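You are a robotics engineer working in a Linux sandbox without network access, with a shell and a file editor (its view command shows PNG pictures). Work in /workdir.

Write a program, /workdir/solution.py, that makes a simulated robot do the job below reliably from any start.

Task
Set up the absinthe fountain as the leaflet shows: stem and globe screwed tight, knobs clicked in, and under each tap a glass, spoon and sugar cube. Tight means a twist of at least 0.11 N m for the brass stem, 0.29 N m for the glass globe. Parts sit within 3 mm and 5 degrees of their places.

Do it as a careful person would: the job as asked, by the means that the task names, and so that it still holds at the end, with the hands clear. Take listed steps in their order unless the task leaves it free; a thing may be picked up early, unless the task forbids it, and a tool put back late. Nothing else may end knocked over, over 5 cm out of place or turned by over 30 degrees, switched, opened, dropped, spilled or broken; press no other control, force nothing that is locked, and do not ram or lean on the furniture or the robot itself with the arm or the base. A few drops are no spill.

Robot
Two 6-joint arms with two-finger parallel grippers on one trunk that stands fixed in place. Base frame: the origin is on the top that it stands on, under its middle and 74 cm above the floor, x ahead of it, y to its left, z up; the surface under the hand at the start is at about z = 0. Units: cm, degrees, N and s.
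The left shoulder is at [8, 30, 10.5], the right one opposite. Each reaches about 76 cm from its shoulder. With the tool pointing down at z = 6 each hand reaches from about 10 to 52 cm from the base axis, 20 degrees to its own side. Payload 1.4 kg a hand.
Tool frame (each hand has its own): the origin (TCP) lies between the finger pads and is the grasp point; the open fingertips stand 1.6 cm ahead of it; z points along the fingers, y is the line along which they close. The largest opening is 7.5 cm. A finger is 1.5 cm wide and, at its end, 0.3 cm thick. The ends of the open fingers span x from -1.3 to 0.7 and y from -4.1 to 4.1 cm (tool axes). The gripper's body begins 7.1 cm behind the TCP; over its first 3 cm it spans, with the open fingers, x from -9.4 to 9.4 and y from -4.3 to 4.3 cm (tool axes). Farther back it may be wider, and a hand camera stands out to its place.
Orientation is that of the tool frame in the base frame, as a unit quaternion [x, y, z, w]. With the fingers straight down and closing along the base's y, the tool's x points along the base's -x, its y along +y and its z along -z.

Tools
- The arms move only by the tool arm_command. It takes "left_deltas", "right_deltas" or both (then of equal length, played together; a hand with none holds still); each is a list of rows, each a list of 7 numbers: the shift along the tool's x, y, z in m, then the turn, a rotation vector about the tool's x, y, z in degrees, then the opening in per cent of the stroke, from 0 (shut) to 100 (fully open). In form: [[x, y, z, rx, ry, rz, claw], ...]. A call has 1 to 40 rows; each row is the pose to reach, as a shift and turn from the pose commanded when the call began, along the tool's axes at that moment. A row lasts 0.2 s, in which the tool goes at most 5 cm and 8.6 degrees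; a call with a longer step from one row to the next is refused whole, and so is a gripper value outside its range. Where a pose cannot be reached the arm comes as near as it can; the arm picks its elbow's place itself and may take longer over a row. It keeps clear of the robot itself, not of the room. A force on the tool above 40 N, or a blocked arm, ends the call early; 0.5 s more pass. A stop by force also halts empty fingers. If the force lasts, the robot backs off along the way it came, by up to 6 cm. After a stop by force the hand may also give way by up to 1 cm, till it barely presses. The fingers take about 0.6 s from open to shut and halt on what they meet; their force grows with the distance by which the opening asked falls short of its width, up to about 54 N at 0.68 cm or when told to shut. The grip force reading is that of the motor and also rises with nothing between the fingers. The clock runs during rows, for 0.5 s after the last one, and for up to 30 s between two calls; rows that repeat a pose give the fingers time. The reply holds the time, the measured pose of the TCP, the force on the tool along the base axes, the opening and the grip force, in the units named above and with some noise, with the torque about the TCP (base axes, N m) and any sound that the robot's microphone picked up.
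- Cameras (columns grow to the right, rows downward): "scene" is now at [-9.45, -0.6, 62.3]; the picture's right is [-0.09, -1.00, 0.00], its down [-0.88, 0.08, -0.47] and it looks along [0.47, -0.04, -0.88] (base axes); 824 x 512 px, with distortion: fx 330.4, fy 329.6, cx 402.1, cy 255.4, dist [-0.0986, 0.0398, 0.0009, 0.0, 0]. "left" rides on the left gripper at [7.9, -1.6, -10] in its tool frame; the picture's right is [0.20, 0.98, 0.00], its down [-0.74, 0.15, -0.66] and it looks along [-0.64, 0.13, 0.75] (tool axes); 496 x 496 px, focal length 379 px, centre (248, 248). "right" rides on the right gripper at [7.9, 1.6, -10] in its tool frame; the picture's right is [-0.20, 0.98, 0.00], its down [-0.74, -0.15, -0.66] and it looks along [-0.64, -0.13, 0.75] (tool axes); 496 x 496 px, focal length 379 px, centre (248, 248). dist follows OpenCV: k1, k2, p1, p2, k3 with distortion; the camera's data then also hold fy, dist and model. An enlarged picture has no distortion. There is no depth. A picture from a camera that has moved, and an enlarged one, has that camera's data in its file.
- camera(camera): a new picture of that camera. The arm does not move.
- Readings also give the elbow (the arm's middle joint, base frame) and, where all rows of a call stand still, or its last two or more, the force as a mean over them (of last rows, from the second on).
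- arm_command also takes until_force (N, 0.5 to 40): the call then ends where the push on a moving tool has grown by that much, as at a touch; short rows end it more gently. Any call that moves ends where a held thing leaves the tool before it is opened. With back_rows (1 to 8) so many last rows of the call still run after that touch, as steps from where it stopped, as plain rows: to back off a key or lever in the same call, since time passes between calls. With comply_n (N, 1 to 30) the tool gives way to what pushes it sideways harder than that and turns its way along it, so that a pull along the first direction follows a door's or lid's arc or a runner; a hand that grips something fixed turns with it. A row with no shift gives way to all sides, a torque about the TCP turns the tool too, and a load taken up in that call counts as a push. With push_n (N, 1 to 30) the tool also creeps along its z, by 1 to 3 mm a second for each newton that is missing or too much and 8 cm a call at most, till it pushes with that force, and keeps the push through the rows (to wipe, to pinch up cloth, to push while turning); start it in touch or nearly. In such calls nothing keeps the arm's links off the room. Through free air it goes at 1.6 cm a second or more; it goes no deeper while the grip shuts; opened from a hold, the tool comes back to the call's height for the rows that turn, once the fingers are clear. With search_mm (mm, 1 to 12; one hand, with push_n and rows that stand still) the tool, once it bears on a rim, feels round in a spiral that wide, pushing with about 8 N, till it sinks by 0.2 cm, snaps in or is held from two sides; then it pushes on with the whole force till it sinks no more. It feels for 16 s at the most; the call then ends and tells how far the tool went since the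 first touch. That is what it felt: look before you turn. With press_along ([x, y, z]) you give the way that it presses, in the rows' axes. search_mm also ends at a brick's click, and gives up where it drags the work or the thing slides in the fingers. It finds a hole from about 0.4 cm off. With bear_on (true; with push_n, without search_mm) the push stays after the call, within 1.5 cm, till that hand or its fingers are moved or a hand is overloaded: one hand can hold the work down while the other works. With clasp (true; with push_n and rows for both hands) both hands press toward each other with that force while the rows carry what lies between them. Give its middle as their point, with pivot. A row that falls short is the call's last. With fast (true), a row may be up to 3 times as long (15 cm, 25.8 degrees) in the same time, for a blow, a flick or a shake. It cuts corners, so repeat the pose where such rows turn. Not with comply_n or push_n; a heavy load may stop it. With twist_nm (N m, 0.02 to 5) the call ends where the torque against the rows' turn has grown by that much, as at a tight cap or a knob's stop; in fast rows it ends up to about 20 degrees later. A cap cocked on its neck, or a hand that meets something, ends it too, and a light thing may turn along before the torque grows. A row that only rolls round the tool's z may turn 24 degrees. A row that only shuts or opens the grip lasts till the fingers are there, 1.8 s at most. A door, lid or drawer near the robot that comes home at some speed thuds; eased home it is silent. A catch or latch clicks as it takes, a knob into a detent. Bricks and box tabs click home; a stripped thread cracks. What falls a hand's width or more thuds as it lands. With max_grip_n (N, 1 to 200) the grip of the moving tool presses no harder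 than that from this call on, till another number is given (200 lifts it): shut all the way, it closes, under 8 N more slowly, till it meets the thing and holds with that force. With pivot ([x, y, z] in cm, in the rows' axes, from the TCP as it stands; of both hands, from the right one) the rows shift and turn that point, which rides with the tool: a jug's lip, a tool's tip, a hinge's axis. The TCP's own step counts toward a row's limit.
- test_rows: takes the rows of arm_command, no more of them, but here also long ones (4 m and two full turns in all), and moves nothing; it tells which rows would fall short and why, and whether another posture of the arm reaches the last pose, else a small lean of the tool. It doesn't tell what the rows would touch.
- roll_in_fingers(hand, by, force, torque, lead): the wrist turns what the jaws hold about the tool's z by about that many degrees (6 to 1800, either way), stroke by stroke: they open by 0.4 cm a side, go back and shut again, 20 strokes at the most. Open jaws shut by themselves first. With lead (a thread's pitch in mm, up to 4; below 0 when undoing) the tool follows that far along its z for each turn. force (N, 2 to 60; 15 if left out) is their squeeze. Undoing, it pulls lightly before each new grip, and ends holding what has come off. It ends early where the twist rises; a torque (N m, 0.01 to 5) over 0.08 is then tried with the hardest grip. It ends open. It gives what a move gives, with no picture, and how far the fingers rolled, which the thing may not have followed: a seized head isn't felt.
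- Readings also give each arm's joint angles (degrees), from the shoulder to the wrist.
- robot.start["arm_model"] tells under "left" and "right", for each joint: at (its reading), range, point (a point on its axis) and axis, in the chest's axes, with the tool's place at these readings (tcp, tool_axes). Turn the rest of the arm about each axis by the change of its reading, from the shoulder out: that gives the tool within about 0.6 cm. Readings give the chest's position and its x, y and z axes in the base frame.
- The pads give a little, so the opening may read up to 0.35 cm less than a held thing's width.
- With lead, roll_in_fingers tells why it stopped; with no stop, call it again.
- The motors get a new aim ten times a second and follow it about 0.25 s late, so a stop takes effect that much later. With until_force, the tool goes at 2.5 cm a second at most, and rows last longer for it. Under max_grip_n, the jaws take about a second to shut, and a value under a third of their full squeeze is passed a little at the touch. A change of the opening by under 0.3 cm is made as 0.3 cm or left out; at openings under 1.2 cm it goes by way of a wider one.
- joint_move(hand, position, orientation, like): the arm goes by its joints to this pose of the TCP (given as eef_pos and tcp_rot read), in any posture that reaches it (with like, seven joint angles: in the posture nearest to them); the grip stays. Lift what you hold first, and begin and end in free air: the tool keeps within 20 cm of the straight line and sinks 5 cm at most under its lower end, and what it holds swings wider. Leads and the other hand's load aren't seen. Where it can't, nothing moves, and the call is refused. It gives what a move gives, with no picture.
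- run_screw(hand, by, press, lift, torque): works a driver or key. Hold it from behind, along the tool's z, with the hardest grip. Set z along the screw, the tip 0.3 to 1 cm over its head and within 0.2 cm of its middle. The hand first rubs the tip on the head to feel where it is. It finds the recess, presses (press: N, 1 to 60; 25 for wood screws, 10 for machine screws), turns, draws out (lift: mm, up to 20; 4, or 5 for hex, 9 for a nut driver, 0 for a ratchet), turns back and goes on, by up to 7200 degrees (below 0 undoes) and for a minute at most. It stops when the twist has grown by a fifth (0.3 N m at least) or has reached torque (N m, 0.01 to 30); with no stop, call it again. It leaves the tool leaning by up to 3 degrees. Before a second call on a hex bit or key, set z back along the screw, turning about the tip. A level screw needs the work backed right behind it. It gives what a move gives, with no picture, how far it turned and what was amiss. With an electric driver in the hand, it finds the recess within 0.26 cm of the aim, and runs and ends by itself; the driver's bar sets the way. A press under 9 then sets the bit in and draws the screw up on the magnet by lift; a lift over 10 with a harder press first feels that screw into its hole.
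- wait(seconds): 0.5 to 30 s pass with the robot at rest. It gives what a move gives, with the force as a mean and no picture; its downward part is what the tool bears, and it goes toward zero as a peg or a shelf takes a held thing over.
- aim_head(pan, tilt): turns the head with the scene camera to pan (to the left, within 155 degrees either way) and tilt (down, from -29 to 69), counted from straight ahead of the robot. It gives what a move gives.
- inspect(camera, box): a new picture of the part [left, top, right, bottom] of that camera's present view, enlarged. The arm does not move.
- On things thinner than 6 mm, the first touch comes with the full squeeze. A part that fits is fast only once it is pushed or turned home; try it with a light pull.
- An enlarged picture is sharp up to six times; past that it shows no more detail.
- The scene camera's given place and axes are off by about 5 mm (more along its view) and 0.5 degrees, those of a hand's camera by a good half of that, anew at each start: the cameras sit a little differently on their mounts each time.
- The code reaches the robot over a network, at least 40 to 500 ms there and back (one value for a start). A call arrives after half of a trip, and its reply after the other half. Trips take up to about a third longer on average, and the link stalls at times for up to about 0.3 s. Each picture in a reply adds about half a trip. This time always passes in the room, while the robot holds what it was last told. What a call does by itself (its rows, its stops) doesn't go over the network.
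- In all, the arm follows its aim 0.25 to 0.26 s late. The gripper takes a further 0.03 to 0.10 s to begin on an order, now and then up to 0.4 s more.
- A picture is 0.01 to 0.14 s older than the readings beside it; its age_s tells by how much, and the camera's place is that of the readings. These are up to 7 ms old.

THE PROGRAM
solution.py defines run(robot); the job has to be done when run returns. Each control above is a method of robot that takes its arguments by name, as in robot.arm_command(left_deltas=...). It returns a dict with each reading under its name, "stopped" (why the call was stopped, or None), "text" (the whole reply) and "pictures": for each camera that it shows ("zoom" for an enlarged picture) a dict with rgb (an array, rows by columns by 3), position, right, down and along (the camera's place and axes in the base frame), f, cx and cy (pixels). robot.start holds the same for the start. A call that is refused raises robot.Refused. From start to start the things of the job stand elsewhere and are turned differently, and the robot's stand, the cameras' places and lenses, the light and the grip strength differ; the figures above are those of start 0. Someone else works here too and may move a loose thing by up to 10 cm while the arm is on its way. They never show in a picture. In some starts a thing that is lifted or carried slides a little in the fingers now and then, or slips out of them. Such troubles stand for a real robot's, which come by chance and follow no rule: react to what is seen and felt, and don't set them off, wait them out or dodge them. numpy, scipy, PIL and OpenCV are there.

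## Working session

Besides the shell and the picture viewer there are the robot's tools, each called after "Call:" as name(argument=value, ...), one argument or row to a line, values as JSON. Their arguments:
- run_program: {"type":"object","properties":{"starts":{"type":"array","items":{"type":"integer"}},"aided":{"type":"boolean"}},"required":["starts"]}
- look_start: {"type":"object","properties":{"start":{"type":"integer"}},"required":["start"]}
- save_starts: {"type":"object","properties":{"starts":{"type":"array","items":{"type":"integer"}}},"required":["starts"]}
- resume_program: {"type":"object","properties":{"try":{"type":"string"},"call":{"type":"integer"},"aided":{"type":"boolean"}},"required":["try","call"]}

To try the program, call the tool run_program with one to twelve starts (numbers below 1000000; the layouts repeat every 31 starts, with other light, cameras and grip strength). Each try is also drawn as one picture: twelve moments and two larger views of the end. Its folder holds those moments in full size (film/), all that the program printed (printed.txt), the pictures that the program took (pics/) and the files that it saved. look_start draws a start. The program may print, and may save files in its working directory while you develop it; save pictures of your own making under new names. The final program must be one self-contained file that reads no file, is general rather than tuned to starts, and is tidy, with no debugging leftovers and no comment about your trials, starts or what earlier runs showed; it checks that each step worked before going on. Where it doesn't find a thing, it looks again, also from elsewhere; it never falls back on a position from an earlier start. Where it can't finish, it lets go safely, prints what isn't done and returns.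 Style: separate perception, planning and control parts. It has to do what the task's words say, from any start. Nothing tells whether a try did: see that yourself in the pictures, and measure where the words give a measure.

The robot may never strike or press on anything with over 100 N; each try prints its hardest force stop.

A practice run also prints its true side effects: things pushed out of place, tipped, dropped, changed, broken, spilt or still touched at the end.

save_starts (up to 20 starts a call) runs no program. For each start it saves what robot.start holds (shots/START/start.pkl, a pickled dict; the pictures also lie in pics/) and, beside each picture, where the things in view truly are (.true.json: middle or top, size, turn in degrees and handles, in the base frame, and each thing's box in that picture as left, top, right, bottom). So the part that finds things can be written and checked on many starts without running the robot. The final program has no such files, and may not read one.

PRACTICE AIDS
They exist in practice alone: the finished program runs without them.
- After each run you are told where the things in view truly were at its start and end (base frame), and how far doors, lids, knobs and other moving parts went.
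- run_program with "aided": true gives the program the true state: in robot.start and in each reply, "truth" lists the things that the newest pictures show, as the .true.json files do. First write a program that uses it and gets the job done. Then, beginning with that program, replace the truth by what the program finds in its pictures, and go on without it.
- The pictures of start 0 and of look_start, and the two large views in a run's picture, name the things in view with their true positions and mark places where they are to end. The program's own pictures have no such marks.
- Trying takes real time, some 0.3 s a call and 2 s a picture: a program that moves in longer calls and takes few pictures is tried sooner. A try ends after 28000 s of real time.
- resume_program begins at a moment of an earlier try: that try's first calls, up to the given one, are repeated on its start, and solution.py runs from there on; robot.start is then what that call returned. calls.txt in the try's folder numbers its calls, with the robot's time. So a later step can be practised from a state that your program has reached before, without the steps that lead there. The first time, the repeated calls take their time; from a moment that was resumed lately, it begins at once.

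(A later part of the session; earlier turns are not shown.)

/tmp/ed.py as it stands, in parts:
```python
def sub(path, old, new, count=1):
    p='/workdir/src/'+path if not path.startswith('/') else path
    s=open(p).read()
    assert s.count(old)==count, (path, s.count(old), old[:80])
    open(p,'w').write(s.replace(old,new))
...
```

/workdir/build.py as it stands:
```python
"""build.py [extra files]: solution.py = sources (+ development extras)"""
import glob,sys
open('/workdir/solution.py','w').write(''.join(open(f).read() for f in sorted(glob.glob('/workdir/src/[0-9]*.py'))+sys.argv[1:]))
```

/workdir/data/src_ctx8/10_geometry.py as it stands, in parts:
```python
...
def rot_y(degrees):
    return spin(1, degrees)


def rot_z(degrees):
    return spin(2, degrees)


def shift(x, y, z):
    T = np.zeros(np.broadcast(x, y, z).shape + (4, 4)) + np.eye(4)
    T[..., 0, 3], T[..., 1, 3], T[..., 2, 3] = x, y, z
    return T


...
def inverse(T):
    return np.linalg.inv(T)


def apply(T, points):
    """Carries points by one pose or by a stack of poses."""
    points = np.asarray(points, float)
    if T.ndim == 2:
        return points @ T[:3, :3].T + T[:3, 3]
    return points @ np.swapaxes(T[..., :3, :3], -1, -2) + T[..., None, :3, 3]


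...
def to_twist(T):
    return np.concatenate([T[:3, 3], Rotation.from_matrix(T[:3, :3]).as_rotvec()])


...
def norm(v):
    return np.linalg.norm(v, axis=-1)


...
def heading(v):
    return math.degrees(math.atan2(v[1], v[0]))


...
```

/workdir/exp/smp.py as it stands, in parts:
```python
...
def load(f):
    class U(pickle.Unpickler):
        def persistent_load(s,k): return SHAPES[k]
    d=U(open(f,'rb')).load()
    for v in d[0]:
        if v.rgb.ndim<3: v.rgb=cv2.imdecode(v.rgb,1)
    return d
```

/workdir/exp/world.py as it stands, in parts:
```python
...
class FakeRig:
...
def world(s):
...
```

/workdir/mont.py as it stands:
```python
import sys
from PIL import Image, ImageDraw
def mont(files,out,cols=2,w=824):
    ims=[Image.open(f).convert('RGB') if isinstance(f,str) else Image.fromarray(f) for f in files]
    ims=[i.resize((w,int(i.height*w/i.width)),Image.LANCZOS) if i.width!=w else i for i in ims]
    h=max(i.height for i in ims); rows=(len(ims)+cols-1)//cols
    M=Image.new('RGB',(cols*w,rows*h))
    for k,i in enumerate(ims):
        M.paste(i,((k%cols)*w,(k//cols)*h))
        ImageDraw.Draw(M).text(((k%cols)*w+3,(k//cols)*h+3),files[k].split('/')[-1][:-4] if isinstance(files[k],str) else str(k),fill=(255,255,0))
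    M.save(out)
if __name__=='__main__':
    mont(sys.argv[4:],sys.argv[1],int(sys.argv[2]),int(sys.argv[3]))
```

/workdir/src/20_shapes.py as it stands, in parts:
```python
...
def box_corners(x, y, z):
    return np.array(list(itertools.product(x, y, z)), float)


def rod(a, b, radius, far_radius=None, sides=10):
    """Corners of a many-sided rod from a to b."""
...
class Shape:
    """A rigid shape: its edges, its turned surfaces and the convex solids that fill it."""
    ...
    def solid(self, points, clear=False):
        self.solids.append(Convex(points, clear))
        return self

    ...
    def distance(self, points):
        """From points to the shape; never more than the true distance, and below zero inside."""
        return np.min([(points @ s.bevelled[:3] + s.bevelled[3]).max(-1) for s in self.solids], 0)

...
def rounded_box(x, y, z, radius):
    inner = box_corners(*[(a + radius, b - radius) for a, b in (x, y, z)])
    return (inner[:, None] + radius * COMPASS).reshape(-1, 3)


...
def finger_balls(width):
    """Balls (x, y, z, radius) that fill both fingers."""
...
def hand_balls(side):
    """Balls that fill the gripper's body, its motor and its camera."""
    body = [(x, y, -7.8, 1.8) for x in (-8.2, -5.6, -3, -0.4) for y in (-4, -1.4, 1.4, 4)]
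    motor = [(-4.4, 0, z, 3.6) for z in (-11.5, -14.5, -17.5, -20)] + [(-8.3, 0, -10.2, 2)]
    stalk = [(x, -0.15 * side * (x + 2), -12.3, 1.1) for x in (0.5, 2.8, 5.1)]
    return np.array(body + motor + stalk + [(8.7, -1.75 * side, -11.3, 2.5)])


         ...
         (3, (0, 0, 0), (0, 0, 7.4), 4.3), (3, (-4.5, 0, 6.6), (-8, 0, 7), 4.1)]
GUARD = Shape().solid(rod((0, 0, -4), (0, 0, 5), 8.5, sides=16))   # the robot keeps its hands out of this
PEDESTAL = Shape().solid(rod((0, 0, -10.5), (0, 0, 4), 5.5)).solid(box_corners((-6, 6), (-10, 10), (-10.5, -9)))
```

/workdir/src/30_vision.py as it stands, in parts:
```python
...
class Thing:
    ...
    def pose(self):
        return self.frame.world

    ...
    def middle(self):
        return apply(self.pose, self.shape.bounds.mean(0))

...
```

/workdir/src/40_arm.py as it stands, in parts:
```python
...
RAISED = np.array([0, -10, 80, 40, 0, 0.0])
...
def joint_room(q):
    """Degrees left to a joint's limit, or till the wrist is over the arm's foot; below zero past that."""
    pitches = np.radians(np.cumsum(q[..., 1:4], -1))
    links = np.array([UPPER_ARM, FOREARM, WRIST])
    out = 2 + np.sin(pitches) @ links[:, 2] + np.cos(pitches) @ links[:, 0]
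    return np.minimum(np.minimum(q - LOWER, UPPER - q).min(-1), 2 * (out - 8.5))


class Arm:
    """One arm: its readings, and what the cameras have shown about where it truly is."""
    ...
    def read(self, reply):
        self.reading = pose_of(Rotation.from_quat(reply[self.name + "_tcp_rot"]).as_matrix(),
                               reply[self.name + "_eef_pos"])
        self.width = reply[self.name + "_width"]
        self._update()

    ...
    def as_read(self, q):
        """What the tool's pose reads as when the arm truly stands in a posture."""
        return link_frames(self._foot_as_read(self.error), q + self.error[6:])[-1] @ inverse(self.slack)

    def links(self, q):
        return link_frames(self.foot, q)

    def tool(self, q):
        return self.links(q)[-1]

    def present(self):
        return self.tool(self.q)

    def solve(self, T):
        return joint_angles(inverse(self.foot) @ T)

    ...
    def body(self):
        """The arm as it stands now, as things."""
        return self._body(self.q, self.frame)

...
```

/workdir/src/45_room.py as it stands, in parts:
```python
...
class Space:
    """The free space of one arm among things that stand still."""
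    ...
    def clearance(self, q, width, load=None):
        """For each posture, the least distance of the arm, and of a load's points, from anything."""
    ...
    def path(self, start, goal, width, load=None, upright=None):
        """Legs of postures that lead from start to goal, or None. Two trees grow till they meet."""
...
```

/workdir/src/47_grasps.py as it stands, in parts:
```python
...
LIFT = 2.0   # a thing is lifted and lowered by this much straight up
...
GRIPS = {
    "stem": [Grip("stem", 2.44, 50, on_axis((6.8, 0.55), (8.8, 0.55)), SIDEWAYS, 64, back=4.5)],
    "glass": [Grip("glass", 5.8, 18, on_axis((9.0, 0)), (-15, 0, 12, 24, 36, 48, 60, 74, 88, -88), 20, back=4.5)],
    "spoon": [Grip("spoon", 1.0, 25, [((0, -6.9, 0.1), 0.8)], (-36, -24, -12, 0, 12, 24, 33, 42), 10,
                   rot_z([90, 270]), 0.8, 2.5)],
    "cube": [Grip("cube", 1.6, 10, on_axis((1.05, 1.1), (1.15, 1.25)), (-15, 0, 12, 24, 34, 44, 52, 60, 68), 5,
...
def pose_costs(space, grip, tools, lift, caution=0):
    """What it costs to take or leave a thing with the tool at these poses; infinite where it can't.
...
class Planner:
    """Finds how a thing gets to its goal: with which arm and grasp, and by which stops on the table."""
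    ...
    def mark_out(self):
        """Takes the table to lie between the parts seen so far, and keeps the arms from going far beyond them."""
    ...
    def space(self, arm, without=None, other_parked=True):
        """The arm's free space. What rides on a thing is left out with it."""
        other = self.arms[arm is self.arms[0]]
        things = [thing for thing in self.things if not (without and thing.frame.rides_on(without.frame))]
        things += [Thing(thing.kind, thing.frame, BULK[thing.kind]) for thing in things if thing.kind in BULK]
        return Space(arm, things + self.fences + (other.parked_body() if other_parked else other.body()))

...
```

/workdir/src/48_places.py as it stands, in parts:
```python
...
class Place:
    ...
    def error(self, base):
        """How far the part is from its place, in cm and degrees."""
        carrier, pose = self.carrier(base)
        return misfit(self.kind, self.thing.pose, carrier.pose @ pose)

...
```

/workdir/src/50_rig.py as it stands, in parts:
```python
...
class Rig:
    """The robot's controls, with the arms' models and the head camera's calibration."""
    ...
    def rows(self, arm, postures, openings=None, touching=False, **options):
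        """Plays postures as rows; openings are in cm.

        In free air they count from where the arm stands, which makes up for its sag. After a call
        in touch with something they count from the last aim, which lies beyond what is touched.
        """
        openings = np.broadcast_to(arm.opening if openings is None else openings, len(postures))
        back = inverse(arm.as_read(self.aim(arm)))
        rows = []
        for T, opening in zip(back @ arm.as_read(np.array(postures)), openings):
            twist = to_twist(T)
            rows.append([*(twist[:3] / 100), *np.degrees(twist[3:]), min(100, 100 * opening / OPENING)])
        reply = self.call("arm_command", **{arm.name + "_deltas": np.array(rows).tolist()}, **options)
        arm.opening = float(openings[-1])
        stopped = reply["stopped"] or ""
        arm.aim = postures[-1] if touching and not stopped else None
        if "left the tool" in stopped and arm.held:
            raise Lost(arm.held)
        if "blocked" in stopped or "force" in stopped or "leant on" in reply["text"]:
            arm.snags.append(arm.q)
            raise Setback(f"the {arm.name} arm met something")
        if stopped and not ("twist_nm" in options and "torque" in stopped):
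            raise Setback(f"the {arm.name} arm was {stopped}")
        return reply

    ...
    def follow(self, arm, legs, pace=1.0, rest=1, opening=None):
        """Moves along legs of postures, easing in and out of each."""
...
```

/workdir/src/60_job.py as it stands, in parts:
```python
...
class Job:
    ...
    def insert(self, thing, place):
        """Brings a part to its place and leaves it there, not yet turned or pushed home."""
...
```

```bash
cd /workdir && grep -n "stopped\|NOTE" runs/047_start7/log.txt | head -20; grep -l test_rows exp/*.py; cat exp/world.py; cat lg.sh; cat exp/ed.py
```

```text
139:[140] stopped: stopped in row 14 (left hand): the torque grew by the amount asked; the commanded pose is now the measured one
214:[213] stopped: stopped in row 6 (right hand): the held thing left the tool; the commanded pose is now the measured one
216:[213] SETBACK the right arm was stopped in row 6 (right hand): the held thing left the tool; the commanded pose is now the measured one
236:[235] NOTE ["right hand out of reach, approached as far as the arm can: row 4 (row 4: the arm would meet the robot's body; short by 0.5 cm and 0.0 degrees)"]
237:[236] NOTE ["right hand out of reach, approached as far as the arm can: row 2 (row 2: the arm would meet the robot's body; short by 0.8 cm and 0.0 degrees)"]
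246:[242] NOTE ["right hand out of reach, approached as far as the arm can: row 3 (row 3: the arm would meet the robot's body; short by 0.5 cm and 0.0 degrees)"]
247:[243] NOTE ["right hand out of reach, approached as far as the arm can: row 2 (row 2: the arm would meet the robot's body; short by 0.7 cm and 0.0 degrees)"]
256:[249] NOTE ["right hand out of reach, approached as far as the arm can: row 3 (row 3: the arm would meet the robot's body; short by 0.4 cm and 0.0 degrees)"]
257:[250] NOTE ["right hand out of reach, approached as far as the arm can: row 2 (row 2: the arm would meet the robot's body; short by 0.7 cm and 0.0 degrees)"]
266:[256] NOTE ["right hand out of reach, approached as far as the arm can: row 3 (row 3: the arm would meet the robot's body; short by 0.4 cm and 0.0 degrees)"]
267:[257] NOTE ["right hand out of reach, approached as far as the arm can: row 2 (row 2: the arm would meet the robot's body; short by 0.7 cm and 0.0 degrees)"]
276:[263] NOTE ["right hand out of reach, approached as far as the arm can: row 4 (row 4: the arm would meet the robot's body; short by 0.6 cm and 0.0 degrees)"]
277:[264] NOTE ["right hand out of reach, approached as far as the arm can: row 2 (row 2: the arm would meet the robot's body; short by 0.7 cm and 0.0 degrees)"]
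286:[270] NOTE ["right hand out of reach, approached as far as the arm can: row 4 (row 4: the arm would meet the robot's body; short by 0.7 cm and 0.0 degrees)"]
287:[271] NOTE ["right hand out of reach, approached as far as the arm can: row 2 (row 2: the arm would meet the robot's body; short by 0.8 cm and 0.0 degrees)"]
exp/e1.py
from dev import *
KIND.update({'small wooden block':'block','spoon rest':'rest','sugar dish':'dish','pick block':'pick block'})
class FakeRig:
    def __init__(s):
        s.arms=[Arm('left',1),Arm('right',-1)]; s.head_pose=shift(-9,0,62)
        for a in s.arms:
            a.q=PARKED.copy(); a.reading=a.as_read(a.q); a.width=7.5; a.frame.reset(a.present())
    def other(s,a): return s.arms[a is s.arms[0]]
def world(s):
    truth=pickle.load(open(f'/workdir/data/survey{s}.pkl','rb'))[0]; things=[]
    for t in truth:
        k=KIND.get(t['name']); c=np.array(t['centre'])
        if k is None: continue
        if k in('stem','knob'): T=shift(*c)@rot_z(t['yaw'])@rot_y(t['tilt'])@shift(0,0,-t['size'][2]/2)
        else: T=shift(c[0],c[1],t['foot_top_z'][0])@rot_z(t['yaw'])@shift(0,2.38*(k=='spoon'),0)
        th=Thing(k,Frame()); stand(th,T,.1,1); things.append(th)
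    b=[t.position[1] for t in things if t.kind=='block']
    things.append(Thing('leaflet',Frame(shift(53,(b[0] if b else -71.5)+22.5,0))))
    return things
def goals(base,flip=0):
    R=rot_z(flip); top=BOSS_TOP+STEM_COLLAR
    g=[('stem',shift(0,0,STUD_TOP),6,shift(0,0,BOSS_TOP))]
    for x in(-1,1): g.append(('glass',shift(x*RING_X,0,SLAB_TOP),0,None))
    for x in(-1,1): g.append(('spoon',R@shift(x*RING_X,0,SLAB_TOP+GLASS_HEIGHT),0,None))
    for x in(-1,1): g.append(('cube',shift(x*RING_X,0,SLAB_TOP+GLASS_HEIGHT+.2),0,None))
    g.append(('crossarm',shift(0,0,top),0,None))
    for x in(-1,1): g.append(('knob',shift(x*SOCKET_X,0,top+SOCKET_TOP-KNOB_PIN),0,None))
    g.append(('globe',shift(0,0,BOSS_TOP+STEM_TOP),4,shift(0,0,top+3)))
    g.append(('lid',shift(0,0,top+3+GLOBE_HEIGHT-LID_PLUG),0,None))
    return g
top=BOSS_TOP+STEM_COLLAR
def goals(flip=0):
    g=[('stem',shift(0,0,4.35),2.3)]
    for x in(-1,1): g.append(('glass',shift(x*RING_X,0,SLAB_TOP),2))
    for x in(-1,1): g.append(('spoon',shift(x*RING_X,0,SLAB_TOP+GLASS_HEIGHT)@rot_z(flip),1.5))
    for x in(-1,1): g.append(('cube',shift(x*RING_X,0,SLAB_TOP+GLASS_HEIGHT+.2),1.5))
    g.append(('crossarm',shift(0,0,top),5.3))
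    for x in(-1,1): g.append(('knob',shift(x*SOCKET_X,0,top+SOCKET_TOP-KNOB_PIN),2.6))
    g.append(('globe',shift(0,0,top+3.3),2))
    g.append(('lid',shift(0,0,top+3+GLOBE_HEIGHT-LID_PLUG),2))
    return g
def why(space,grip,tools,lift,n=3):
    arm=space.arm; rows=[]; sh=tools.shape[:2]; tools=tools.reshape(-1,4,4); st=[(0,0,grip.opening),(0,lift,grip.width),(grip.back,0,grip.opening)]
    qs=[arm.solve(shift(0,0,u)@tools@shift(0,0,-b)) for b,u,w in st]
    room=np.min([np.minimum(joint_room(q),80-np.abs(np.nan_to_num(q[:,4]))) for q in qs],0)
    ok=np.flatnonzero(room>1.6)
    if not len(ok): i=room.argmax(); print('    ',arm.name,'ik only: room %.1f'%room[i],divmod(i,sh[1]),[q[i].round() for q in qs]); return
    g=np.array([space.clearance(q[ok],s[2]) for q,s in zip(qs,st)])
    for k in np.argsort(-g.min(0))[:n]:
        i=ok[k]; j=g[:,k].argmin(); fr=[(Space(arm,[t]).clearance(qs[j][i],st[j][2])[0],t.kind) for t in space.things]; own=Space(arm,[]).clearance(qs[j][i],st[j][2])[0]
        print('    ',arm.name,divmod(int(i),sh[1]),'room %.1f'%room[i],g[:,k],qs[j][i].round(),'own %.2f'%own,[(round(a,1),b) for a,b in fr if a<own-1e-3 and a<.6])
def table_of(things):
    pts=np.array([t.position[:2] for t in things if t.kind in GRIPS or t.kind in('base','block','rest','dish')]); h=ConvexHull(pts).equations
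    g=np.array(list(itertools.product(np.arange(14,52,4.),np.arange(-100,100,4.))))
    return g[(g@h[:,:2].T+h[:,2]).max(1)<3]
def goal_of(base,kind,P,lift):
    t=TURNS[kind]
    if kind=='lid': return Goal([P@shift(0,0,2.8*np.sin(np.radians(l)))@t@rot_y(-l) for l in(0,6,12)],base,lift,np.repeat([0,2,5],36))
    return Goal(P@t,base,lift)
#!/bin/bash
# lg.sh run from to [pattern to drop]
awk -v a=$2 -v b=$3 '{ if (match($0,/^\[[0-9]+\]/)) n=substr($0,2,RLENGTH-2)+0; if (n>=a && n<=b) print }' runs/$1/log.txt | grep -v -E "${4:-cand|agree}" | cut -c1-${W:-200}
def sub(path, old, new, count=1):
    p='/workdir/src/'+path if not path.startswith('/') else path
    s=open(p).read()
    assert s.count(old)==count, (path, s.count(old), old[:80])
    open(p,'w').write(s.replace(old,new))
def between(path, a, b, new):
    p='/workdir/src/'+path if not path.startswith('/') else path
    s=open(p).read()
    assert s.count(a)==1, (path,s.count(a),a)
    i=s.index(a); j=s.index(b,i+1) if b else len(s)
    open(p,'w').write(s[:i]+new+s[j:])
```

```bash
cd /workdir && cat > exp/gd.py <<'EOF'

import pickle
def run(robot):
    rig=Rig(robot); rng=np.random.default_rng(0); out=[]
    arm=rig.arms[1]
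    for a in rig.arms: rig.follow(a,[np.linspace(a.q,RAISED,20)])
    sp=Space(arm,[])
    n=0
    while len(out)<900:
        N=4000
        r=rng.uniform(5,20,N); ang=np.radians(rng.uniform(-80,80,N)); z=rng.uniform(1.5,12,N)*(rng.random(N)<0.4)+1.5
        T=shift(6+r*np.cos(ang),-30+r*np.sin(ang),z)@rot_z(np.degrees(ang)+rng.normal(0,50,N))@rot_y(rng.uniform(140,240,N))@rot_z(rng.uniform(-130,130,N))
        q=arm.solve(T); ok=(joint_room(q)>2)&(norm(arm.tool(q)[:,:3,3]-T[:,:3,3])<.01)
        q=q[ok]; g=sp.clearance(q,4.0); 
        for qq,gg in zip(q,g):
            if -2.5<gg<0.6 and len(out)<900:
                tw=to_twist(inverse(arm.reading)@arm.as_read(qq))
                try: r_=robot.test_rows(right_deltas=[[*(tw[:3]/100),*np.degrees(tw[3:]),53.]])['text']
                except robot.Refused as e: r_='REFUSED '+str(e)
                out.append((qq,gg,r_))
    pickle.dump(out,open('gd.pkl','wb'))
    for o in out[:6]: print(o)
EOF
python build.py exp/gd.py
```

```text
(no output)
```

Call:
run_program(
  starts=[0],
  aided=true,
)

```text
start 0: the program ran to its end; ended at 446 s after 902 calls; force stops 0; side effects: none; picture: runs/048_start0/film.png
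truly, at the start (base frame, cm): marble base middle [24.1, -12.0, 2.6], turned 123.0 degrees; brass lid middle [44.0, 15.3, 1.9], turned 40.0 degrees; absinthe glass middle [26.5, 36.5, 5.0], turned -99.0 degrees; slotted spoon middle [43.4, -19.4, 1.7], turned -15.0 degrees; sugar cube middle [44.3, 3.2, 1.2], turned -74.0 degrees; absinthe glass middle [35.3, 25.8, 5.0], turned -146.0 degrees; slotted spoon middle [49.1, -20.9, 1.7], turned -15.0 degrees; sugar cube middle [45.8, -0.9, 1.2], turned -64.0 degrees; brass stem middle [54.3, -35.9, 1.5], turned 14.0 degrees; green tap knob middle [34.2, -41.8, 0.9], turned 171.0 degrees; green tap knob middle [42.7, -7.8, 0.9], turned 90.0 degrees; glass globe middle [31.7, 11.8, 5.6], turned -153.0 degrees; small wooden block middle [40.5, -31.5, 1.0], turned 0.0 degrees; spoon rest middle [46.6, -18.9, 0.8], turned -105.0 degrees; pick block middle [33.5, 51.0, 1.3], turned 0.0 degrees; cocktail pick middle [25.5, 51.0, 6.9], turned 90.0 degrees
truly, at the end (base frame, cm): marble base middle [24.1, -12.0, 2.6], turned 123.0 degrees; brass crossarm middle [19.5, -43.5, 1.5], turned 134.0 degrees; brass lid middle [44.0, 15.3, 1.9], turned 40.0 degrees; absinthe glass middle [26.5, 36.5, 5.0], turned -99.0 degrees; slotted spoon middle [43.4, -19.4, 1.7], turned -15.0 degrees; sugar cube middle [44.3, 3.2, 1.2], turned -74.0 degrees; absinthe glass middle [35.3, 25.8, 5.0], turned -146.0 degrees; slotted spoon middle [49.1, -20.9, 1.7], turned -15.0 degrees; sugar cube middle [45.8, -0.9, 1.2], turned -64.0 degrees; brass stem middle [54.3, -35.9, 1.5], turned 14.0 degrees; green tap knob middle [34.2, -41.8, 0.9], turned 171.0 degrees; green tap knob middle [42.7, -7.8, 0.9], turned 90.0 degrees; glass globe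 middle [31.7, 11.8, 5.6], turned -153.0 degrees; small wooden block middle [40.5, -31.5, 1.0], turned 0.0 degrees; spoon rest middle [46.6, -18.9, 0.8], turned -105.0 degrees; fountain leaflet middle [64.1, -9.0, 13.3], turned -90.0 degrees
(array([ 10.35478948, -35.3521773 , 153.7286614 ,  44.64257435,
         1.81207549,  28.49365303]), np.float64(-2.022623445796043), 'every row is in reach')
(array([ 95.09830939, -19.36859734, 159.4479962 ,  36.17833457,
        36.71798118, -46.88226883]), np.float64(-0.9127752739695294), "right hand would fall short: row 1 (row 1: the arm would meet the robot's body; short by 3.1 cm and 9.0 degrees; no clear posture reaches the last pose from here; it does with the tool turned by [-7.0, -11.0, -7.0] degrees about the base axes)")
(array([  2.83522119, -48.38849829, 164.32536658,  25.85397216,
         6.27551892, -20.886082  ]), np.float64(-2.2216216506882076), "right hand would fall short: row 1 (row 1: the arm would meet the robot's body; short by 4.8 cm and 4.0 degrees; no clear posture reaches the last pose from here; it does with the tool turned by [5.0, 14.0, 3.0] degrees about the base axes)")
(array([-28.10504432,   1.09101153, 134.57306436,  73.55918622,
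        11.13315111, 107.91296656]), np.float64(-0.9506207062314351), 'every row is in reach')
(array([-73.1241244 ,   9.65194811, 129.31859075,  68.38865389,
        -9.46909883,  89.57244465]), np.float64(-0.9498160565259794), 'right hand would fall short: row 1 (row 1: joint 6 at its end (1 is at the shoulder); short by 28.2 cm and 104.0 degrees; another posture of the arm reaches the last pose)')
(array([-86.84015244, -44.46287836, 161.11201892,  48.37173701,
        -9.67918505,  92.79464206]), np.float64(-1.763570899780418), "right hand would fall short: row 1 (row 1: the arm would meet the robot's body; short by 5.6 cm and 19.0 degrees; no clear posture reaches the last pose from here; it does with the tool turned by [21.0, 22.0, -1.0] degrees about the base axes)")
```

```bash
cd /workdir && cat > exp/gd2.py <<'EOF'
from dev import *
out=pickle.load(open('runs/048_start0/gd.pkl','rb'))
arm=Arm('right',-1)
q=np.array([o[0] for o in out]); g=np.array([o[1] for o in out])
ok=np.array(['every row' in o[2] or 'another posture of the arm reaches' in o[2] for o in out]); body=np.array(['body' in o[2] and 'no clear' in o[2] for o in out])
print(ok.sum(),body.sum(),(~ok&~body).sum())
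for lo in np.arange(-2.5,.6,.25): m=(g>=lo)&(g<lo+.25); print('%.2f'%lo,ok[m].sum(),body[m].sum())
fr=arm.links(q); T=inverse(arm.foot)@fr[-1]
use=ok|body
def score(d,name):
    best=max(((np.mean((d[use]<t)==body[use]),t) for t in np.quantile(d[use],np.linspace(.02,.98,97))))
    return best,name
res=[]
for x in np.arange(-9,3,1.):
  for z in np.arange(-20,2,1.):
    P=apply(T,[[x,0,z]])[:,0]
    for lo,hi in((-10.5,0),(-10.5,4),(-6,4),(-4,2),(0,4),(-10.5,-3),(0,0),(-3,0)):
        D=P.copy(); D[:,2]-=D[:,2].clip(lo,hi); res.append(score(norm(D),(x,z,lo,hi)))
res.sort(key=lambda r:-r[0][0]); print(*res[:10],sep='\n')
hb=hand_balls(-1)
for name,b in dict(body=hb[:16],motor=hb[16:21],cam=hb[21:],fing=finger_balls(4.0)).items():
    P=apply(T,b[:,:3])
    for lo,hi in((-10.5,0),(-10.5,4),(-4,4),(0,4),(0,0)):
        D=P.copy(); D[...,2]-=D[...,2].clip(lo,hi); print(score((norm(D)-b[:,3]).min(1),(name,lo,hi)))
    S=apply(inverse(fr[1])@fr[-1],b[:,:3]); S[...,2]-=S[...,2].clip(0,26.4); print(score((norm(S)-b[:,3]).min(1),(name,'upper')))
EOF
./py exp/gd2.py
```

```text
683 175 42
-2.50 19 19
-2.25 15 21
-2.00 19 27
-1.75 35 15
-1.50 52 14
-1.25 103 32
-1.00 124 25
-0.75 110 7
-0.50 106 10
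-0.25 73 3
0.00 11 1
0.25 10 1
0.50 6 0
((np.float64(0.8648018648018648), np.float64(12.580730225386763)), (np.float64(-1.0), np.float64(-5.0), -10.5, -3))
((np.float64(0.8636363636363636), np.float64(12.538360890353765)), (np.float64(-3.0), np.float64(-5.0), -10.5, 0))
((np.float64(0.8636363636363636), np.float64(13.561717308650692)), (np.float64(-3.0), np.float64(-5.0), -10.5, -3))
((np.float64(0.8636363636363636), np.float64(13.061531883989446)), (np.float64(-2.0), np.float64(-5.0), -10.5, -3))
((np.float64(0.8636363636363636), np.float64(12.632088342658275)), (np.float64(-1.0), np.float64(-6.0), -10.5, -3))
((np.float64(0.8624708624708625), np.float64(13.353031982472796)), (np.float64(-3.0), np.float64(-6.0), -10.5, 0))
((np.float64(0.8624708624708625), np.float64(13.069678529295828)), (np.float64(-3.0), np.float64(-4.0), -10.5, -3))
((np.float64(0.8624708624708625), np.float64(12.704627941265205)), (np.float64(-2.0), np.float64(-7.0), -4, 2))
((np.float64(0.8624708624708625), np.float64(12.875508330500043)), (np.float64(-2.0), np.float64(-7.0), -3, 0))
((np.float64(0.8624708624708625), np.float64(13.58572121717368)), (np.float64(-2.0), np.float64(-6.0), -10.5, -3))
((np.float64(0.8496503496503497), np.float64(7.557109388127492)), ('body', -10.5, 0))
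((np.float64(0.8461538461538461), np.float64(6.892867552745257)), ('body', -10.5, 4))
((np.float64(0.8461538461538461), np.float64(6.893491703291369)), ('body', -4, 4))
((np.float64(0.8414918414918415), np.float64(7.39451805855109)), ('body', 0, 4))
((np.float64(0.8496503496503497), np.float64(7.5582412177765415)), ('body', 0, 0))
((np.float64(0.8543123543123543), np.float64(6.054036104737212)), ('body', 'upper'))
((np.float64(0.817016317016317), np.float64(11.45743092725514)), ('motor', -10.5, 0))
((np.float64(0.7983682983682984), np.float64(9.843316350750962)), ('motor', -10.5, 4))
((np.float64(0.7983682983682984), np.float64(9.843316350750962)), ('motor', -4, 4))
((np.float64(0.7983682983682984), np.float64(9.843316350750962)), ('motor', 0, 4))
((np.float64(0.8135198135198135), np.float64(11.65936492649881)), ('motor', 0, 0))
((np.float64(0.8146853146853147), np.float64(9.785413303413462)), ('motor', 'upper'))
((np.float64(0.7983682983682984), np.float64(6.45476519824054)), ('cam', -10.5, 0))
((np.float64(0.8053613053613053), np.float64(4.782168722792539)), ('cam', -10.5, 4))
((np.float64(0.8053613053613053), np.float64(4.782168722792539)), ('cam', -4, 4))
((np.float64(0.803030303030303), np.float64(4.857962676743096)), ('cam', 0, 4))
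((np.float64(0.8006993006993007), np.float64(6.463734075959344)), ('cam', 0, 0))
((np.float64(0.8100233100233101), np.float64(3.013521655677083)), ('cam', 'upper'))
((np.float64(0.8566433566433567), np.float64(7.453206069009381)), ('fing', -10.5, 0))
((np.float64(0.8484848484848485), np.float64(7.435217267853481)), ('fing', -10.5, 4))
((np.float64(0.8589743589743589), np.float64(7.952330778575167)), ('fing', -4, 4))
((np.float64(0.8368298368298368), np.float64(8.180259239289777)), ('fing', 0, 4))
((np.float64(0.8508158508158508), np.float64(8.268815793462313)), ('fing', 0, 0))
((np.float64(0.8473193473193473), np.float64(6.336853792355479)), ('fing', 'upper'))
```

```bash
cd /workdir && cat >> exp/gd2.py <<'EOF'
print('-----')
from scipy.optimize import differential_evolution
def segd(P,lo,hi):
    D=P.copy(); D[...,2]-=D[...,2].clip(lo,hi); return norm(D)
U=inverse(fr[1])@fr[-1]
def model(p):
    x0,z0,x1,z1,r1,lo,hi,r2=p
    pts=np.linspace([x0,0,z0],[x1,0,z1],8)
    return np.minimum(segd(apply(T,pts),lo,hi).min(1)-r1,segd(apply(U,pts),0,26.4).min(1)-r2)
def loss(p):
    d=model(p)[use]; y=np.where(body[use],-1,1); return np.mean(1/(1+np.exp(np.clip(4*y*d,-30,30))))
r=differential_evolution(loss,[(-6,2),(-6,2),(-8,0),(-16,-5),(5,15),(-12,2),(-5,8),(4,13)],seed=0,maxiter=120,popsize=12)
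print(r.x.round(2),r.fun); d=model(r.x)
for lo in np.arange(-3,4,.5): m=(d>=lo)&(d<lo+.5); print('%.2f'%lo,ok[m].sum(),body[m].sum())
for i in np.flatnonzero(body&(d>.7))[:14]: print(q[i].round(),round(d[i],1),round(g[i],2),out[i][2][60:230])
EOF
./py exp/gd2.py | sed -n '/-----/,$p'
```

```text
-----
[-2.05 -5.78 -6.95 -6.92 12.88 -8.12 -1.74  5.1 ] 0.13816907682707721
-3.00 0 7
-2.50 1 5
-2.00 0 10
-1.50 2 21
-1.00 11 22
-0.50 16 26
0.00 23 16
0.50 36 9
1.00 32 14
1.50 42 14
2.00 29 9
2.50 41 9
3.00 45 3
3.50 38 4
[ 95. -19. 159.  36.  37. -47.] 2.3 -0.91 t the robot's body; short by 3.1 cm and 9.0 degrees; no clear posture reaches the last pose from here; it does with the tool turned by [-7.0, -11.0, -7.0] degrees about t
[  3. -48. 164.  26.   6. -21.] 3.6 -2.22 t the robot's body; short by 4.8 cm and 4.0 degrees; no clear posture reaches the last pose from here; it does with the tool turned by [5.0, 14.0, 3.0] degrees about the 
[ 71.  -6. 131.  77.  34.  22.] 2.9 -1.19 t the robot's body; short by 2.6 cm and 5.0 degrees; no clear posture reaches the last pose from here; it does with the tool turned by [-13.0, -4.0, -5.0] degrees about t
[-71. -22. 148.  51.  -4.  50.] 2.1 -0.26 t the robot's body; short by 0.8 cm and 2.0 degrees; no clear posture reaches the last pose from here; it does with the tool turned by [8.0, 13.0, 0.0] degrees about the 
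[-97.  22. 129.  71.  -5.  24.] 2.5 -0.88 t the robot's body; short by 8.8 cm and 25.0 degrees; no clear posture reaches the last pose from here)
[ 45.  16. 133.  71. -10. -44.] 1.2 -1.02 t the robot's body; short by 3.4 cm and 9.0 degrees; no clear posture reaches the last pose from here)
[ 81. -12. 141.  57.  -5. -70.] 3.4 -0.4 t the robot's body; short by 2.6 cm and 8.0 degrees; no clear posture reaches the last pose from here; it does with the tool turned by [-14.0, -4.0, 2.0] degrees about th
[-73. -21. 147.  53.   0.  45.] 1.9 -0.12 t the robot's body; short by 2.5 cm and 6.0 degrees; no clear posture reaches the last pose from here; it does with the tool turned by [7.0, 13.0, 0.0] degrees about the 
[ 64. -27. 150.  54.   1. -61.] 1.0 -0.71 t the robot's body; short by 1.3 cm and 3.0 degrees; no clear posture reaches the last pose from here; it does with the tool turned by [-15.0, 3.0, -1.0] degrees about th
[ 50. -24. 139.  73.  -0.  92.] 1.3 -0.32 t the robot's body; short by 1.8 cm and 3.0 degrees; no clear posture reaches the last pose from here; it does with the tool turned by [-22.0, 20.0, 0.0] degrees about th
[ 84.   2. 142.  64.  44.  73.] 2.2 -1.16 t the robot's body; short by 6.5 cm and 7.0 degrees; no clear posture reaches the last pose from here; it does with the tool turned by [-11.0, -7.0, -7.0] degrees about t
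[-71.  20. 128.  77.   8.  70.] 2.7 -1.21 t the robot's body; short by 4.2 cm and 14.0 degrees; no clear posture reaches the last pose from here)
[-47. -45. 160.  43.   5. -64.] 1.2 -0.86 t the robot's body; short by 1.9 cm and 2.0 degrees; no clear posture reaches the last pose from here; it does with the tool turned by [-4.0, 13.0, -6.0] degrees about th
[ 36. -51. 168.  31. -21.  56.] 1.9 -2.48 t the robot's body; short by 0.7 cm and 1.0 degrees; no clear posture reaches the last pose from here; it does with the tool turned by [-8.0, 11.0, 6.0] degrees about the
```

```bash
cd /workdir && cat > exp/gd3.py <<'EOF'
exec(open('exp/gd2.py').read().split("res=[]")[0].replace("for lo in np.arange(-2.5","for lo in np.arange(2.5"))
from scipy.optimize import differential_evolution
def segd(P,lo,hi):
    D=P.copy(); D[...,2]-=D[...,2].clip(lo,hi); return norm(D)
U=inverse(fr[1])@fr[-1]
B=np.vstack([finger_balls(4.0)[::5],hand_balls(-1)])
P=apply(T,B[:,:3]); du=(segd(apply(U,B[:,:3]),0,26.4)-B[:,3]).min(1)
def model(p):
    x,y,z,r1,r2,r3,hi=p
    o=np.maximum(np.stack([P[...,0]-x,np.abs(P[...,1])-y,P[...,2]-z],-1),0)
    return np.minimum(np.minimum((norm(o)-B[:,3]).min(1)-r1,du-r2),(segd(P,-10,hi)-B[:,3]).min(1)-r3)
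def loss(p):
    d=model(p)[use]; y=np.where(body[use],-1,1); return np.mean(1/(1+np.exp(np.clip(4*y*d,-30,30))))
r=differential_evolution(loss,[(0,9),(0,14),(-10,6),(0,5),(2,7),(3,9),(-5,8)],seed=0,maxiter=40,popsize=10)
print(r.x.round(2),r.fun); d=model(r.x)
for lo in np.arange(-3,4,.5): m=(d>=lo)&(d<lo+.5); print('%.2f'%lo,ok[m].sum(),body[m].sum())
import matplotlib; matplotlib.use('Agg'); import matplotlib.pyplot as plt
EOF
timeout 500 ./py exp/gd3.py 2>&1 | tail -22
```

```text
683 175 42
[ 4.14  9.35 -5.15  0.95  2.3   5.36  2.3 ] 0.09324117436278317
-3.00 0 6
-2.50 0 4
-2.00 0 18
-1.50 10 58
-1.00 6 21
-0.50 12 25
0.00 25 13
0.50 51 13
1.00 68 12
1.50 64 5
2.00 75 0
2.50 54 0
3.00 57 0
3.50 45 0
Traceback (most recent call last):
  File "/workdir/exp/gd3.py", line 17, in <module>
    import matplotlib; matplotlib.use('Agg'); import matplotlib.pyplot as plt
    ^^^^^^^^^^^^^^^^^
ModuleNotFoundError: No module named 'matplotlib'
```

```bash
cd /workdir && cat > exp/gd4.py <<'EOF'
exec(open('exp/gd2.py').read().split("res=[]")[0].replace("for lo in np.arange(-2.5","for lo in np.arange(2.5"))
from scipy.optimize import differential_evolution
def segd(P,lo,hi):
    D=P.copy(); D[...,2]-=D[...,2].clip(lo,hi); return norm(D)
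J=ck('047_start7',sorted(os.listdir('runs/047_start7/ck'))[-3][:-4]) if 0 else None
for f in sorted(os.listdir('runs/047_start7/ck')):
    if 'x' in f:
        J=ck('047_start7',f[:-4]); J=J[1] if isinstance(J,tuple) else J
        a=J.rig.arms[1]; print(f,a.q.round(),a.present()[:3,3].round(1),a.width, a.error[:3].round(1))
B=np.vstack([finger_balls(4.0)[::4],hand_balls(-1)]); nf=len(B)-len(hand_balls(-1))
P=apply(T,B[:,:3]); U=inverse(fr[1])@fr[-1]; du=(segd(apply(U,B[:,:3]),0,26.4)-B[:,3]).min(1)
def boxd(P,x,y,z):
    o=np.stack([P[...,0]-x,np.abs(P[...,1])-y,P[...,2]-z],-1); return norm(np.maximum(o,0))+np.minimum(o.max(-1),0)
def model(p):
    x,y,z,x2,y2,z2,r2,mf=p
    d=np.minimum(boxd(P,x,y,z),boxd(P,x2,y2,z2))-B[:,3]; d[:,:nf]+=mf
    return np.minimum(d.min(1)-1,du-r2)
def loss(p):
    d=model(p)[use]; y=np.where(body[use],-1,1); return np.mean(1/(1+np.exp(np.clip(4*y*d,-30,30))))
r=differential_evolution(loss,[(0,9),(6,14),(-10,2),(2,9),(2,9),(-5,8),(2,7),(-2,3)],seed=0,maxiter=60,popsize=10)
print(r.x.round(2),r.fun); d=model(r.x)
for lo in np.arange(-3,4,.5): m=(d>=lo)&(d<lo+.5); print('%.2f'%lo,ok[m].sum(),body[m].sum())
EOF
timeout 550 ./py exp/gd4.py 2>&1 | tail -32
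```

```text
683 175 42
0213x.pkl [ 59. -13. 117.  53.   9.  20.] [20.8 -7.2 12.6] 3.51 [ 1.  -0.3  0. ]
0215x.pkl [  4. -14. 116.  54.   2.   4.] [ 32.6 -28.3  13.1] 0.0 [ 1.  -0.3  0. ]
0236x.pkl [ 60.  -7. 129.  72. -14. -45.] [ 11.9 -17.6   5.9] 7.5 [ 1.  -0.3  0.1]
0243x.pkl [ 60.  -7. 129.  72. -14. -45.] [ 12.1 -17.6   5.8] 7.5 [ 1.  -0.3  0.1]
0250x.pkl [ 60.  -7. 130.  71. -14. -44.] [ 11.9 -17.4   5.7] 7.5 [ 1.  -0.4  0.1]
0257x.pkl [ 60.  -7. 129.  72. -14. -45.] [ 12.  -17.6   5.8] 7.5 [ 0.9 -0.4  0.1]
0264x.pkl [ 60.  -7. 130.  71. -14. -45.] [ 12.  -17.5   5.8] 7.5 [ 0.9 -0.4  0.1]
0271x.pkl [ 60.  -7. 129.  71. -14. -45.] [ 12.  -17.4   5.8] 7.5 [ 0.9 -0.4  0.1]
[ 3.34  9.33 -3.56  3.97  7.71 -5.    2.67 -0.09] 0.1138218254009595
-3.00 0 14
-2.50 0 10
-2.00 2 15
-1.50 7 13
-1.00 8 23
-0.50 7 27
0.00 32 13
0.50 41 13
1.00 42 9
1.50 55 14
2.00 58 7
2.50 59 2
3.00 51 4
3.50 57 0
```

```bash
cd /workdir && python - <<'EOF'
import sys; sys.path.insert(0,'exp')
from ed import *
sub('20_shapes.py','''GUARD = Shape().solid(rod((0, 0, -4), (0, 0, 5), 8.5, sides=16))   # the robot keeps its hands out of this
''','''# The robot keeps its hands out of this space round an arm's foot.
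GUARD = Shape().solid(rod((0, 0, -4), (0, 0, 5), 6.8, sides=16)).solid(rounded_box((-8, 6.2), (-11.6, 11.6), (-13, -3), 2))
''')
EOF
cat > exp/gd5.py <<'EOF'
exec(open('exp/gd2.py').read().split("res=[]")[0].replace("for lo in np.arange(-2.5","for lo in np.arange(2.5"))
d=Space(arm,[]).clearance(q,4.0)
for lo in np.arange(-3,4,.5): m=(d>=lo)&(d<lo+.5); print('%.2f'%lo,ok[m].sum(),body[m].sum())
print(Space(arm,[]).clearance(np.array([[60,-7,129,72,-14,-45.],[-23,-4,139,63,12,37],[-14,-15,144,61,18,43]]),7.5))
for i in np.flatnonzero(body&(d>.1))[:14]: print(q[i].round(),round(d[i],1),T[i,:3,3].round(1),out[i][2][70:150])
EOF
./py exp/gd5.py; WHY=1 timeout 500 ./py exp/feas4.py 0 14 2>&1 | tail -1
```

```text
683 175 42
-3.00 4 21
-2.50 21 31
-2.00 30 18
-1.50 130 23
-1.00 223 18
-0.50 197 11
0.00 24 0
0.50 21 0
1.00 14 0
1.50 13 0
2.00 4 0
2.50 0 0
3.00 0 0
3.50 0 0
[-0.55 -1.07 -0.85]
14 STAGE knob:!!! 31s ste:l/100 gla:l gla:l spo:r spo:r cub:l cub:l cro:r kno:rr kno:!!! glo:l/100 lid:r 48.3s
```

```bash
cd /workdir && python - <<'EOF'
import sys; sys.path.insert(0,'exp')
from ed import *
sub('20_shapes.py','''Shape().solid(rod((0, 0, -4), (0, 0, 5), 6.8, sides=16)).solid(rounded_box((-8, 6.2), (-11.6, 11.6), (-13, -3), 2))
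''','''Shape().solid(rounded_box((-7, 5), (-11.2, 11.2), (-13, -3.5), 1))
''')
sub('20_shapes.py',"PEDESTAL = Shape().solid(rod((0, 0, -10.5), (0, 0, 4), 5.5)).solid(box_corners((-6, 6), (-10, 10), (-10.5, -9)))","PEDESTAL = Shape().solid(rod((0, 0, -10.5), (0, 0, 4), 5.5)).solid(box_corners((-6, 6), (-10, 10), (-10.5, -9)))")
EOF
./py exp/gd5.py; WHY=1 timeout 500 ./py exp/feas4.py 0 14 2>&1 | tail -1; grep -n "PEDESTAL\|GUARD" data/src_ctx8/*.py
```

```text
683 175 42
-3.00 1 14
-2.50 16 25
-2.00 24 30
-1.50 133 23
-1.00 218 28
-0.50 201 19
0.00 11 3
0.50 14 3
1.00 11 4
1.50 18 0
2.00 17 0
2.50 8 0
3.00 11 0
3.50 0 0
[-0.37 -1.07 -0.85]
[ 57. -16. 135.  80.   9. -46.] 1.5 [ 9.3  4.1 -2.4] t's body; short by 0.9 cm and 3.0 degrees; no clear posture reaches the last pos
[ 25. -41. 138.  79.   1. 104.] 0.4 [ 9.4  8.6 -1.4] t's body; short by 0.9 cm and 2.0 degrees; no clear posture reaches the last pos
[ 61. -30. 135.  81.  -4. -33.] 0.2 [ 5.   6.5 -1.2] t's body; short by 4.3 cm and 11.0 degrees; no clear posture reaches the last po
[ 33. -41. 134.  85.  -4.  65.] 0.4 [4.3 8.9 0.8] t's body; short by 3.0 cm and 5.0 degrees; no clear posture reaches the last pos
[-19. -17. 137.  83.   4.  74.] 0.7 [ 8.8  0.1 -3.6] t's body; short by 2.9 cm and 8.0 degrees; no clear posture reaches the last pos
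[ 37. -37. 145.  68.   3. -87.] 1.0 [13.1  3.2 -4.7] t's body; short by 1.0 cm and 3.0 degrees; no clear posture reaches the last pos
[ 12. -16. 139.  76.  -1. -66.] 1.3 [ 9.6 -1.8 -5.3] t's body; short by 1.1 cm and 3.0 degrees; no clear posture reaches the last pos
[-89. -31. 134.  80.   4.  46.] 0.5 [ 2.1 -9.2 -1.2] t's body; short by 6.4 cm and 19.0 degrees; no clear posture reaches the last po
[ -8. -31. 140.  69.  -0. -45.] 1.3 [10.7 -4.5 -3.8] t's body; short by 0.5 cm and 1.0 degrees; no clear posture reaches the last pos
[ 86. -33. 130.  84.  -0. -37.] 0.9 [3.2 8.6 1.2] t's body; short by 3.7 cm and 10.0 degrees; no clear posture reaches the last po
14 STAGE knob:r 60s ste:l/100 gla:l gla:l spo:r spo:r cub:l cub:l cro:r kno:r kno:rr glo:l/100 lid:r 80.2s
data/src_ctx8/20_shapes.py:396:PEDESTAL = Shape().solid(rod((0, 0, -10.5), (0, 0, 4), 5.5)).solid(box_corners((-6, 6), (-10, 10), (-10.5, -9)))
data/src_ctx8/40_arm.py:67:        self.pedestal = Thing("pedestal", Frame(self.foot), PEDESTAL)
```

```bash
cd /workdir && python - <<'EOF'
import sys; sys.path.insert(0,'exp')
from ed import *
sub('20_shapes.py','''Shape().solid(rounded_box((-7, 5), (-11.2, 11.2), (-13, -3.5), 1))
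''','''Shape().solid(rounded_box((-7, 5), (-11.2, 11.2), (-13, -3.5), 1)).solid(rod((0, 0, -5), (0, 0, 5), 6.9, sides=16))
''')
sub('50_rig.py','''        if "blocked" in stopped or "force" in stopped or "leant on" in reply["text"]:''','''        if "blocked" in stopped or "force" in stopped or "leant on" in reply["text"] or "robot's body" in reply["text"]:''')
EOF
./py exp/gd5.py; WHY=1 timeout 500 ./py exp/feas4.py 0 14 2>&1 | tail -1; grep -h "robot's body" runs/04[0-7]*/log.txt | cut -c1-200 | head; grep -l "robot's body" runs/0*/log.txt
```

```text
683 175 42
-3.00 1 14
-2.50 16 27
-2.00 26 30
-1.50 133 24
-1.00 229 37
-0.50 200 17
0.00 30 0
0.50 16 0
1.00 14 0
1.50 16 0
2.00 2 0
2.50 0 0
3.00 0 0
3.50 0 0
[-0.37 -1.07 -0.85]
14 STAGE knob:!!! 35s ste:l/100 gla:l gla:l spo:r spo:r cub:l cub:l cro:r kno:rr kno:!!! glo:l/100 lid:r 53.1s
[235] NOTE ["right hand out of reach, approached as far as the arm can: row 4 (row 4: the arm would meet the robot's body; short by 0.5 cm and 0.0 degrees)"]
[236] NOTE ["right hand out of reach, approached as far as the arm can: row 2 (row 2: the arm would meet the robot's body; short by 0.8 cm and 0.0 degrees)"]
[242] NOTE ["right hand out of reach, approached as far as the arm can: row 3 (row 3: the arm would meet the robot's body; short by 0.5 cm and 0.0 degrees)"]
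[243] NOTE ["right hand out of reach, approached as far as the arm can: row 2 (row 2: the arm would meet the robot's body; short by 0.7 cm and 0.0 degrees)"]
[249] NOTE ["right hand out of reach, approached as far as the arm can: row 3 (row 3: the arm would meet the robot's body; short by 0.4 cm and 0.0 degrees)"]
[250] NOTE ["right hand out of reach, approached as far as the arm can: row 2 (row 2: the arm would meet the robot's body; short by 0.7 cm and 0.0 degrees)"]
[256] NOTE ["right hand out of reach, approached as far as the arm can: row 3 (row 3: the arm would meet the robot's body; short by 0.4 cm and 0.0 degrees)"]
[257] NOTE ["right hand out of reach, approached as far as the arm can: row 2 (row 2: the arm would meet the robot's body; short by 0.7 cm and 0.0 degrees)"]
[263] NOTE ["right hand out of reach, approached as far as the arm can: row 4 (row 4: the arm would meet the robot's body; short by 0.6 cm and 0.0 degrees)"]
[264] NOTE ["right hand out of reach, approached as far as the arm can: row 2 (row 2: the arm would meet the robot's body; short by 0.7 cm and 0.0 degrees)"]
runs/047_start7/log.txt
```

```bash
cd /workdir && cat > exp/gd6.py <<'EOF'
from world import *
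rig=FakeRig(); things=world(14); arm=rig.arms[1]
PL=Planner(rig.arms,things,np.array([-9,0,62.])); PL.mark_out()
k=[t for t in things if t.kind=='knob' and t.middle[0]<16][0]
print(k.middle, heading(k.pose[:3,2]))
for gi,g in enumerate(GRIPS['knob']):
    tools=(k.pose@g.poses).reshape(-1,4,4)
    sp=PL.space(arm,k); guard=arm.guard; arm.guard=arm.pedestal
    c=pose_costs(sp,g,tools,LIFT); arm.guard=guard
    for i in np.argsort(c)[:5]:
        if np.isfinite(c[i]):
            qs=[arm.solve(shift(0,0,u)@tools[i]@shift(0,0,-b)) for b,u in((0,0),(0,LIFT),(g.back,0))]
            fr=arm.links(np.array(qs))[-1]; B=np.vstack([finger_balls(g.opening),hand_balls(-1)]); P=apply(inverse(arm.foot)@fr,B[:,:3])
            print(gi,round(c[i],1),qs[0].round(),[(Shape().solid(s.corners).distance(P)-B[:,3]).min(1).round(1) for s in GUARD.solids])
EOF
./py exp/gd6.py
```

```text
[ 15.  -34.4   0.9] -58.00000000000001
0 3.0 [-23. -24. 147.  58.  11.  34.] [array([2. , 2.4, 2.8]), array([-0.3, -0.3,  0.2])]
```

```bash
cd /workdir && python - <<'EOF'
import sys; sys.path.insert(0,'exp')
from ed import *
sub('20_shapes.py','(0, 0, 5), 6.9, sides=16)','(0, 0, 5), 6, sides=16)')
sub('50_rig.py',''' or "robot's body" in reply["text"]:''',':')
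EOF
WHY=1 timeout 500 ./py exp/feas4.py 0 14 2>&1 | tail -1; python build.py exp/hj.py
```

```text
14 STAGE knob:r 64s ste:l/100 gla:l gla:l spo:r spo:r cub:l cub:l cro:r kno:r kno:rr glo:l/100 lid:r 83.2s
```

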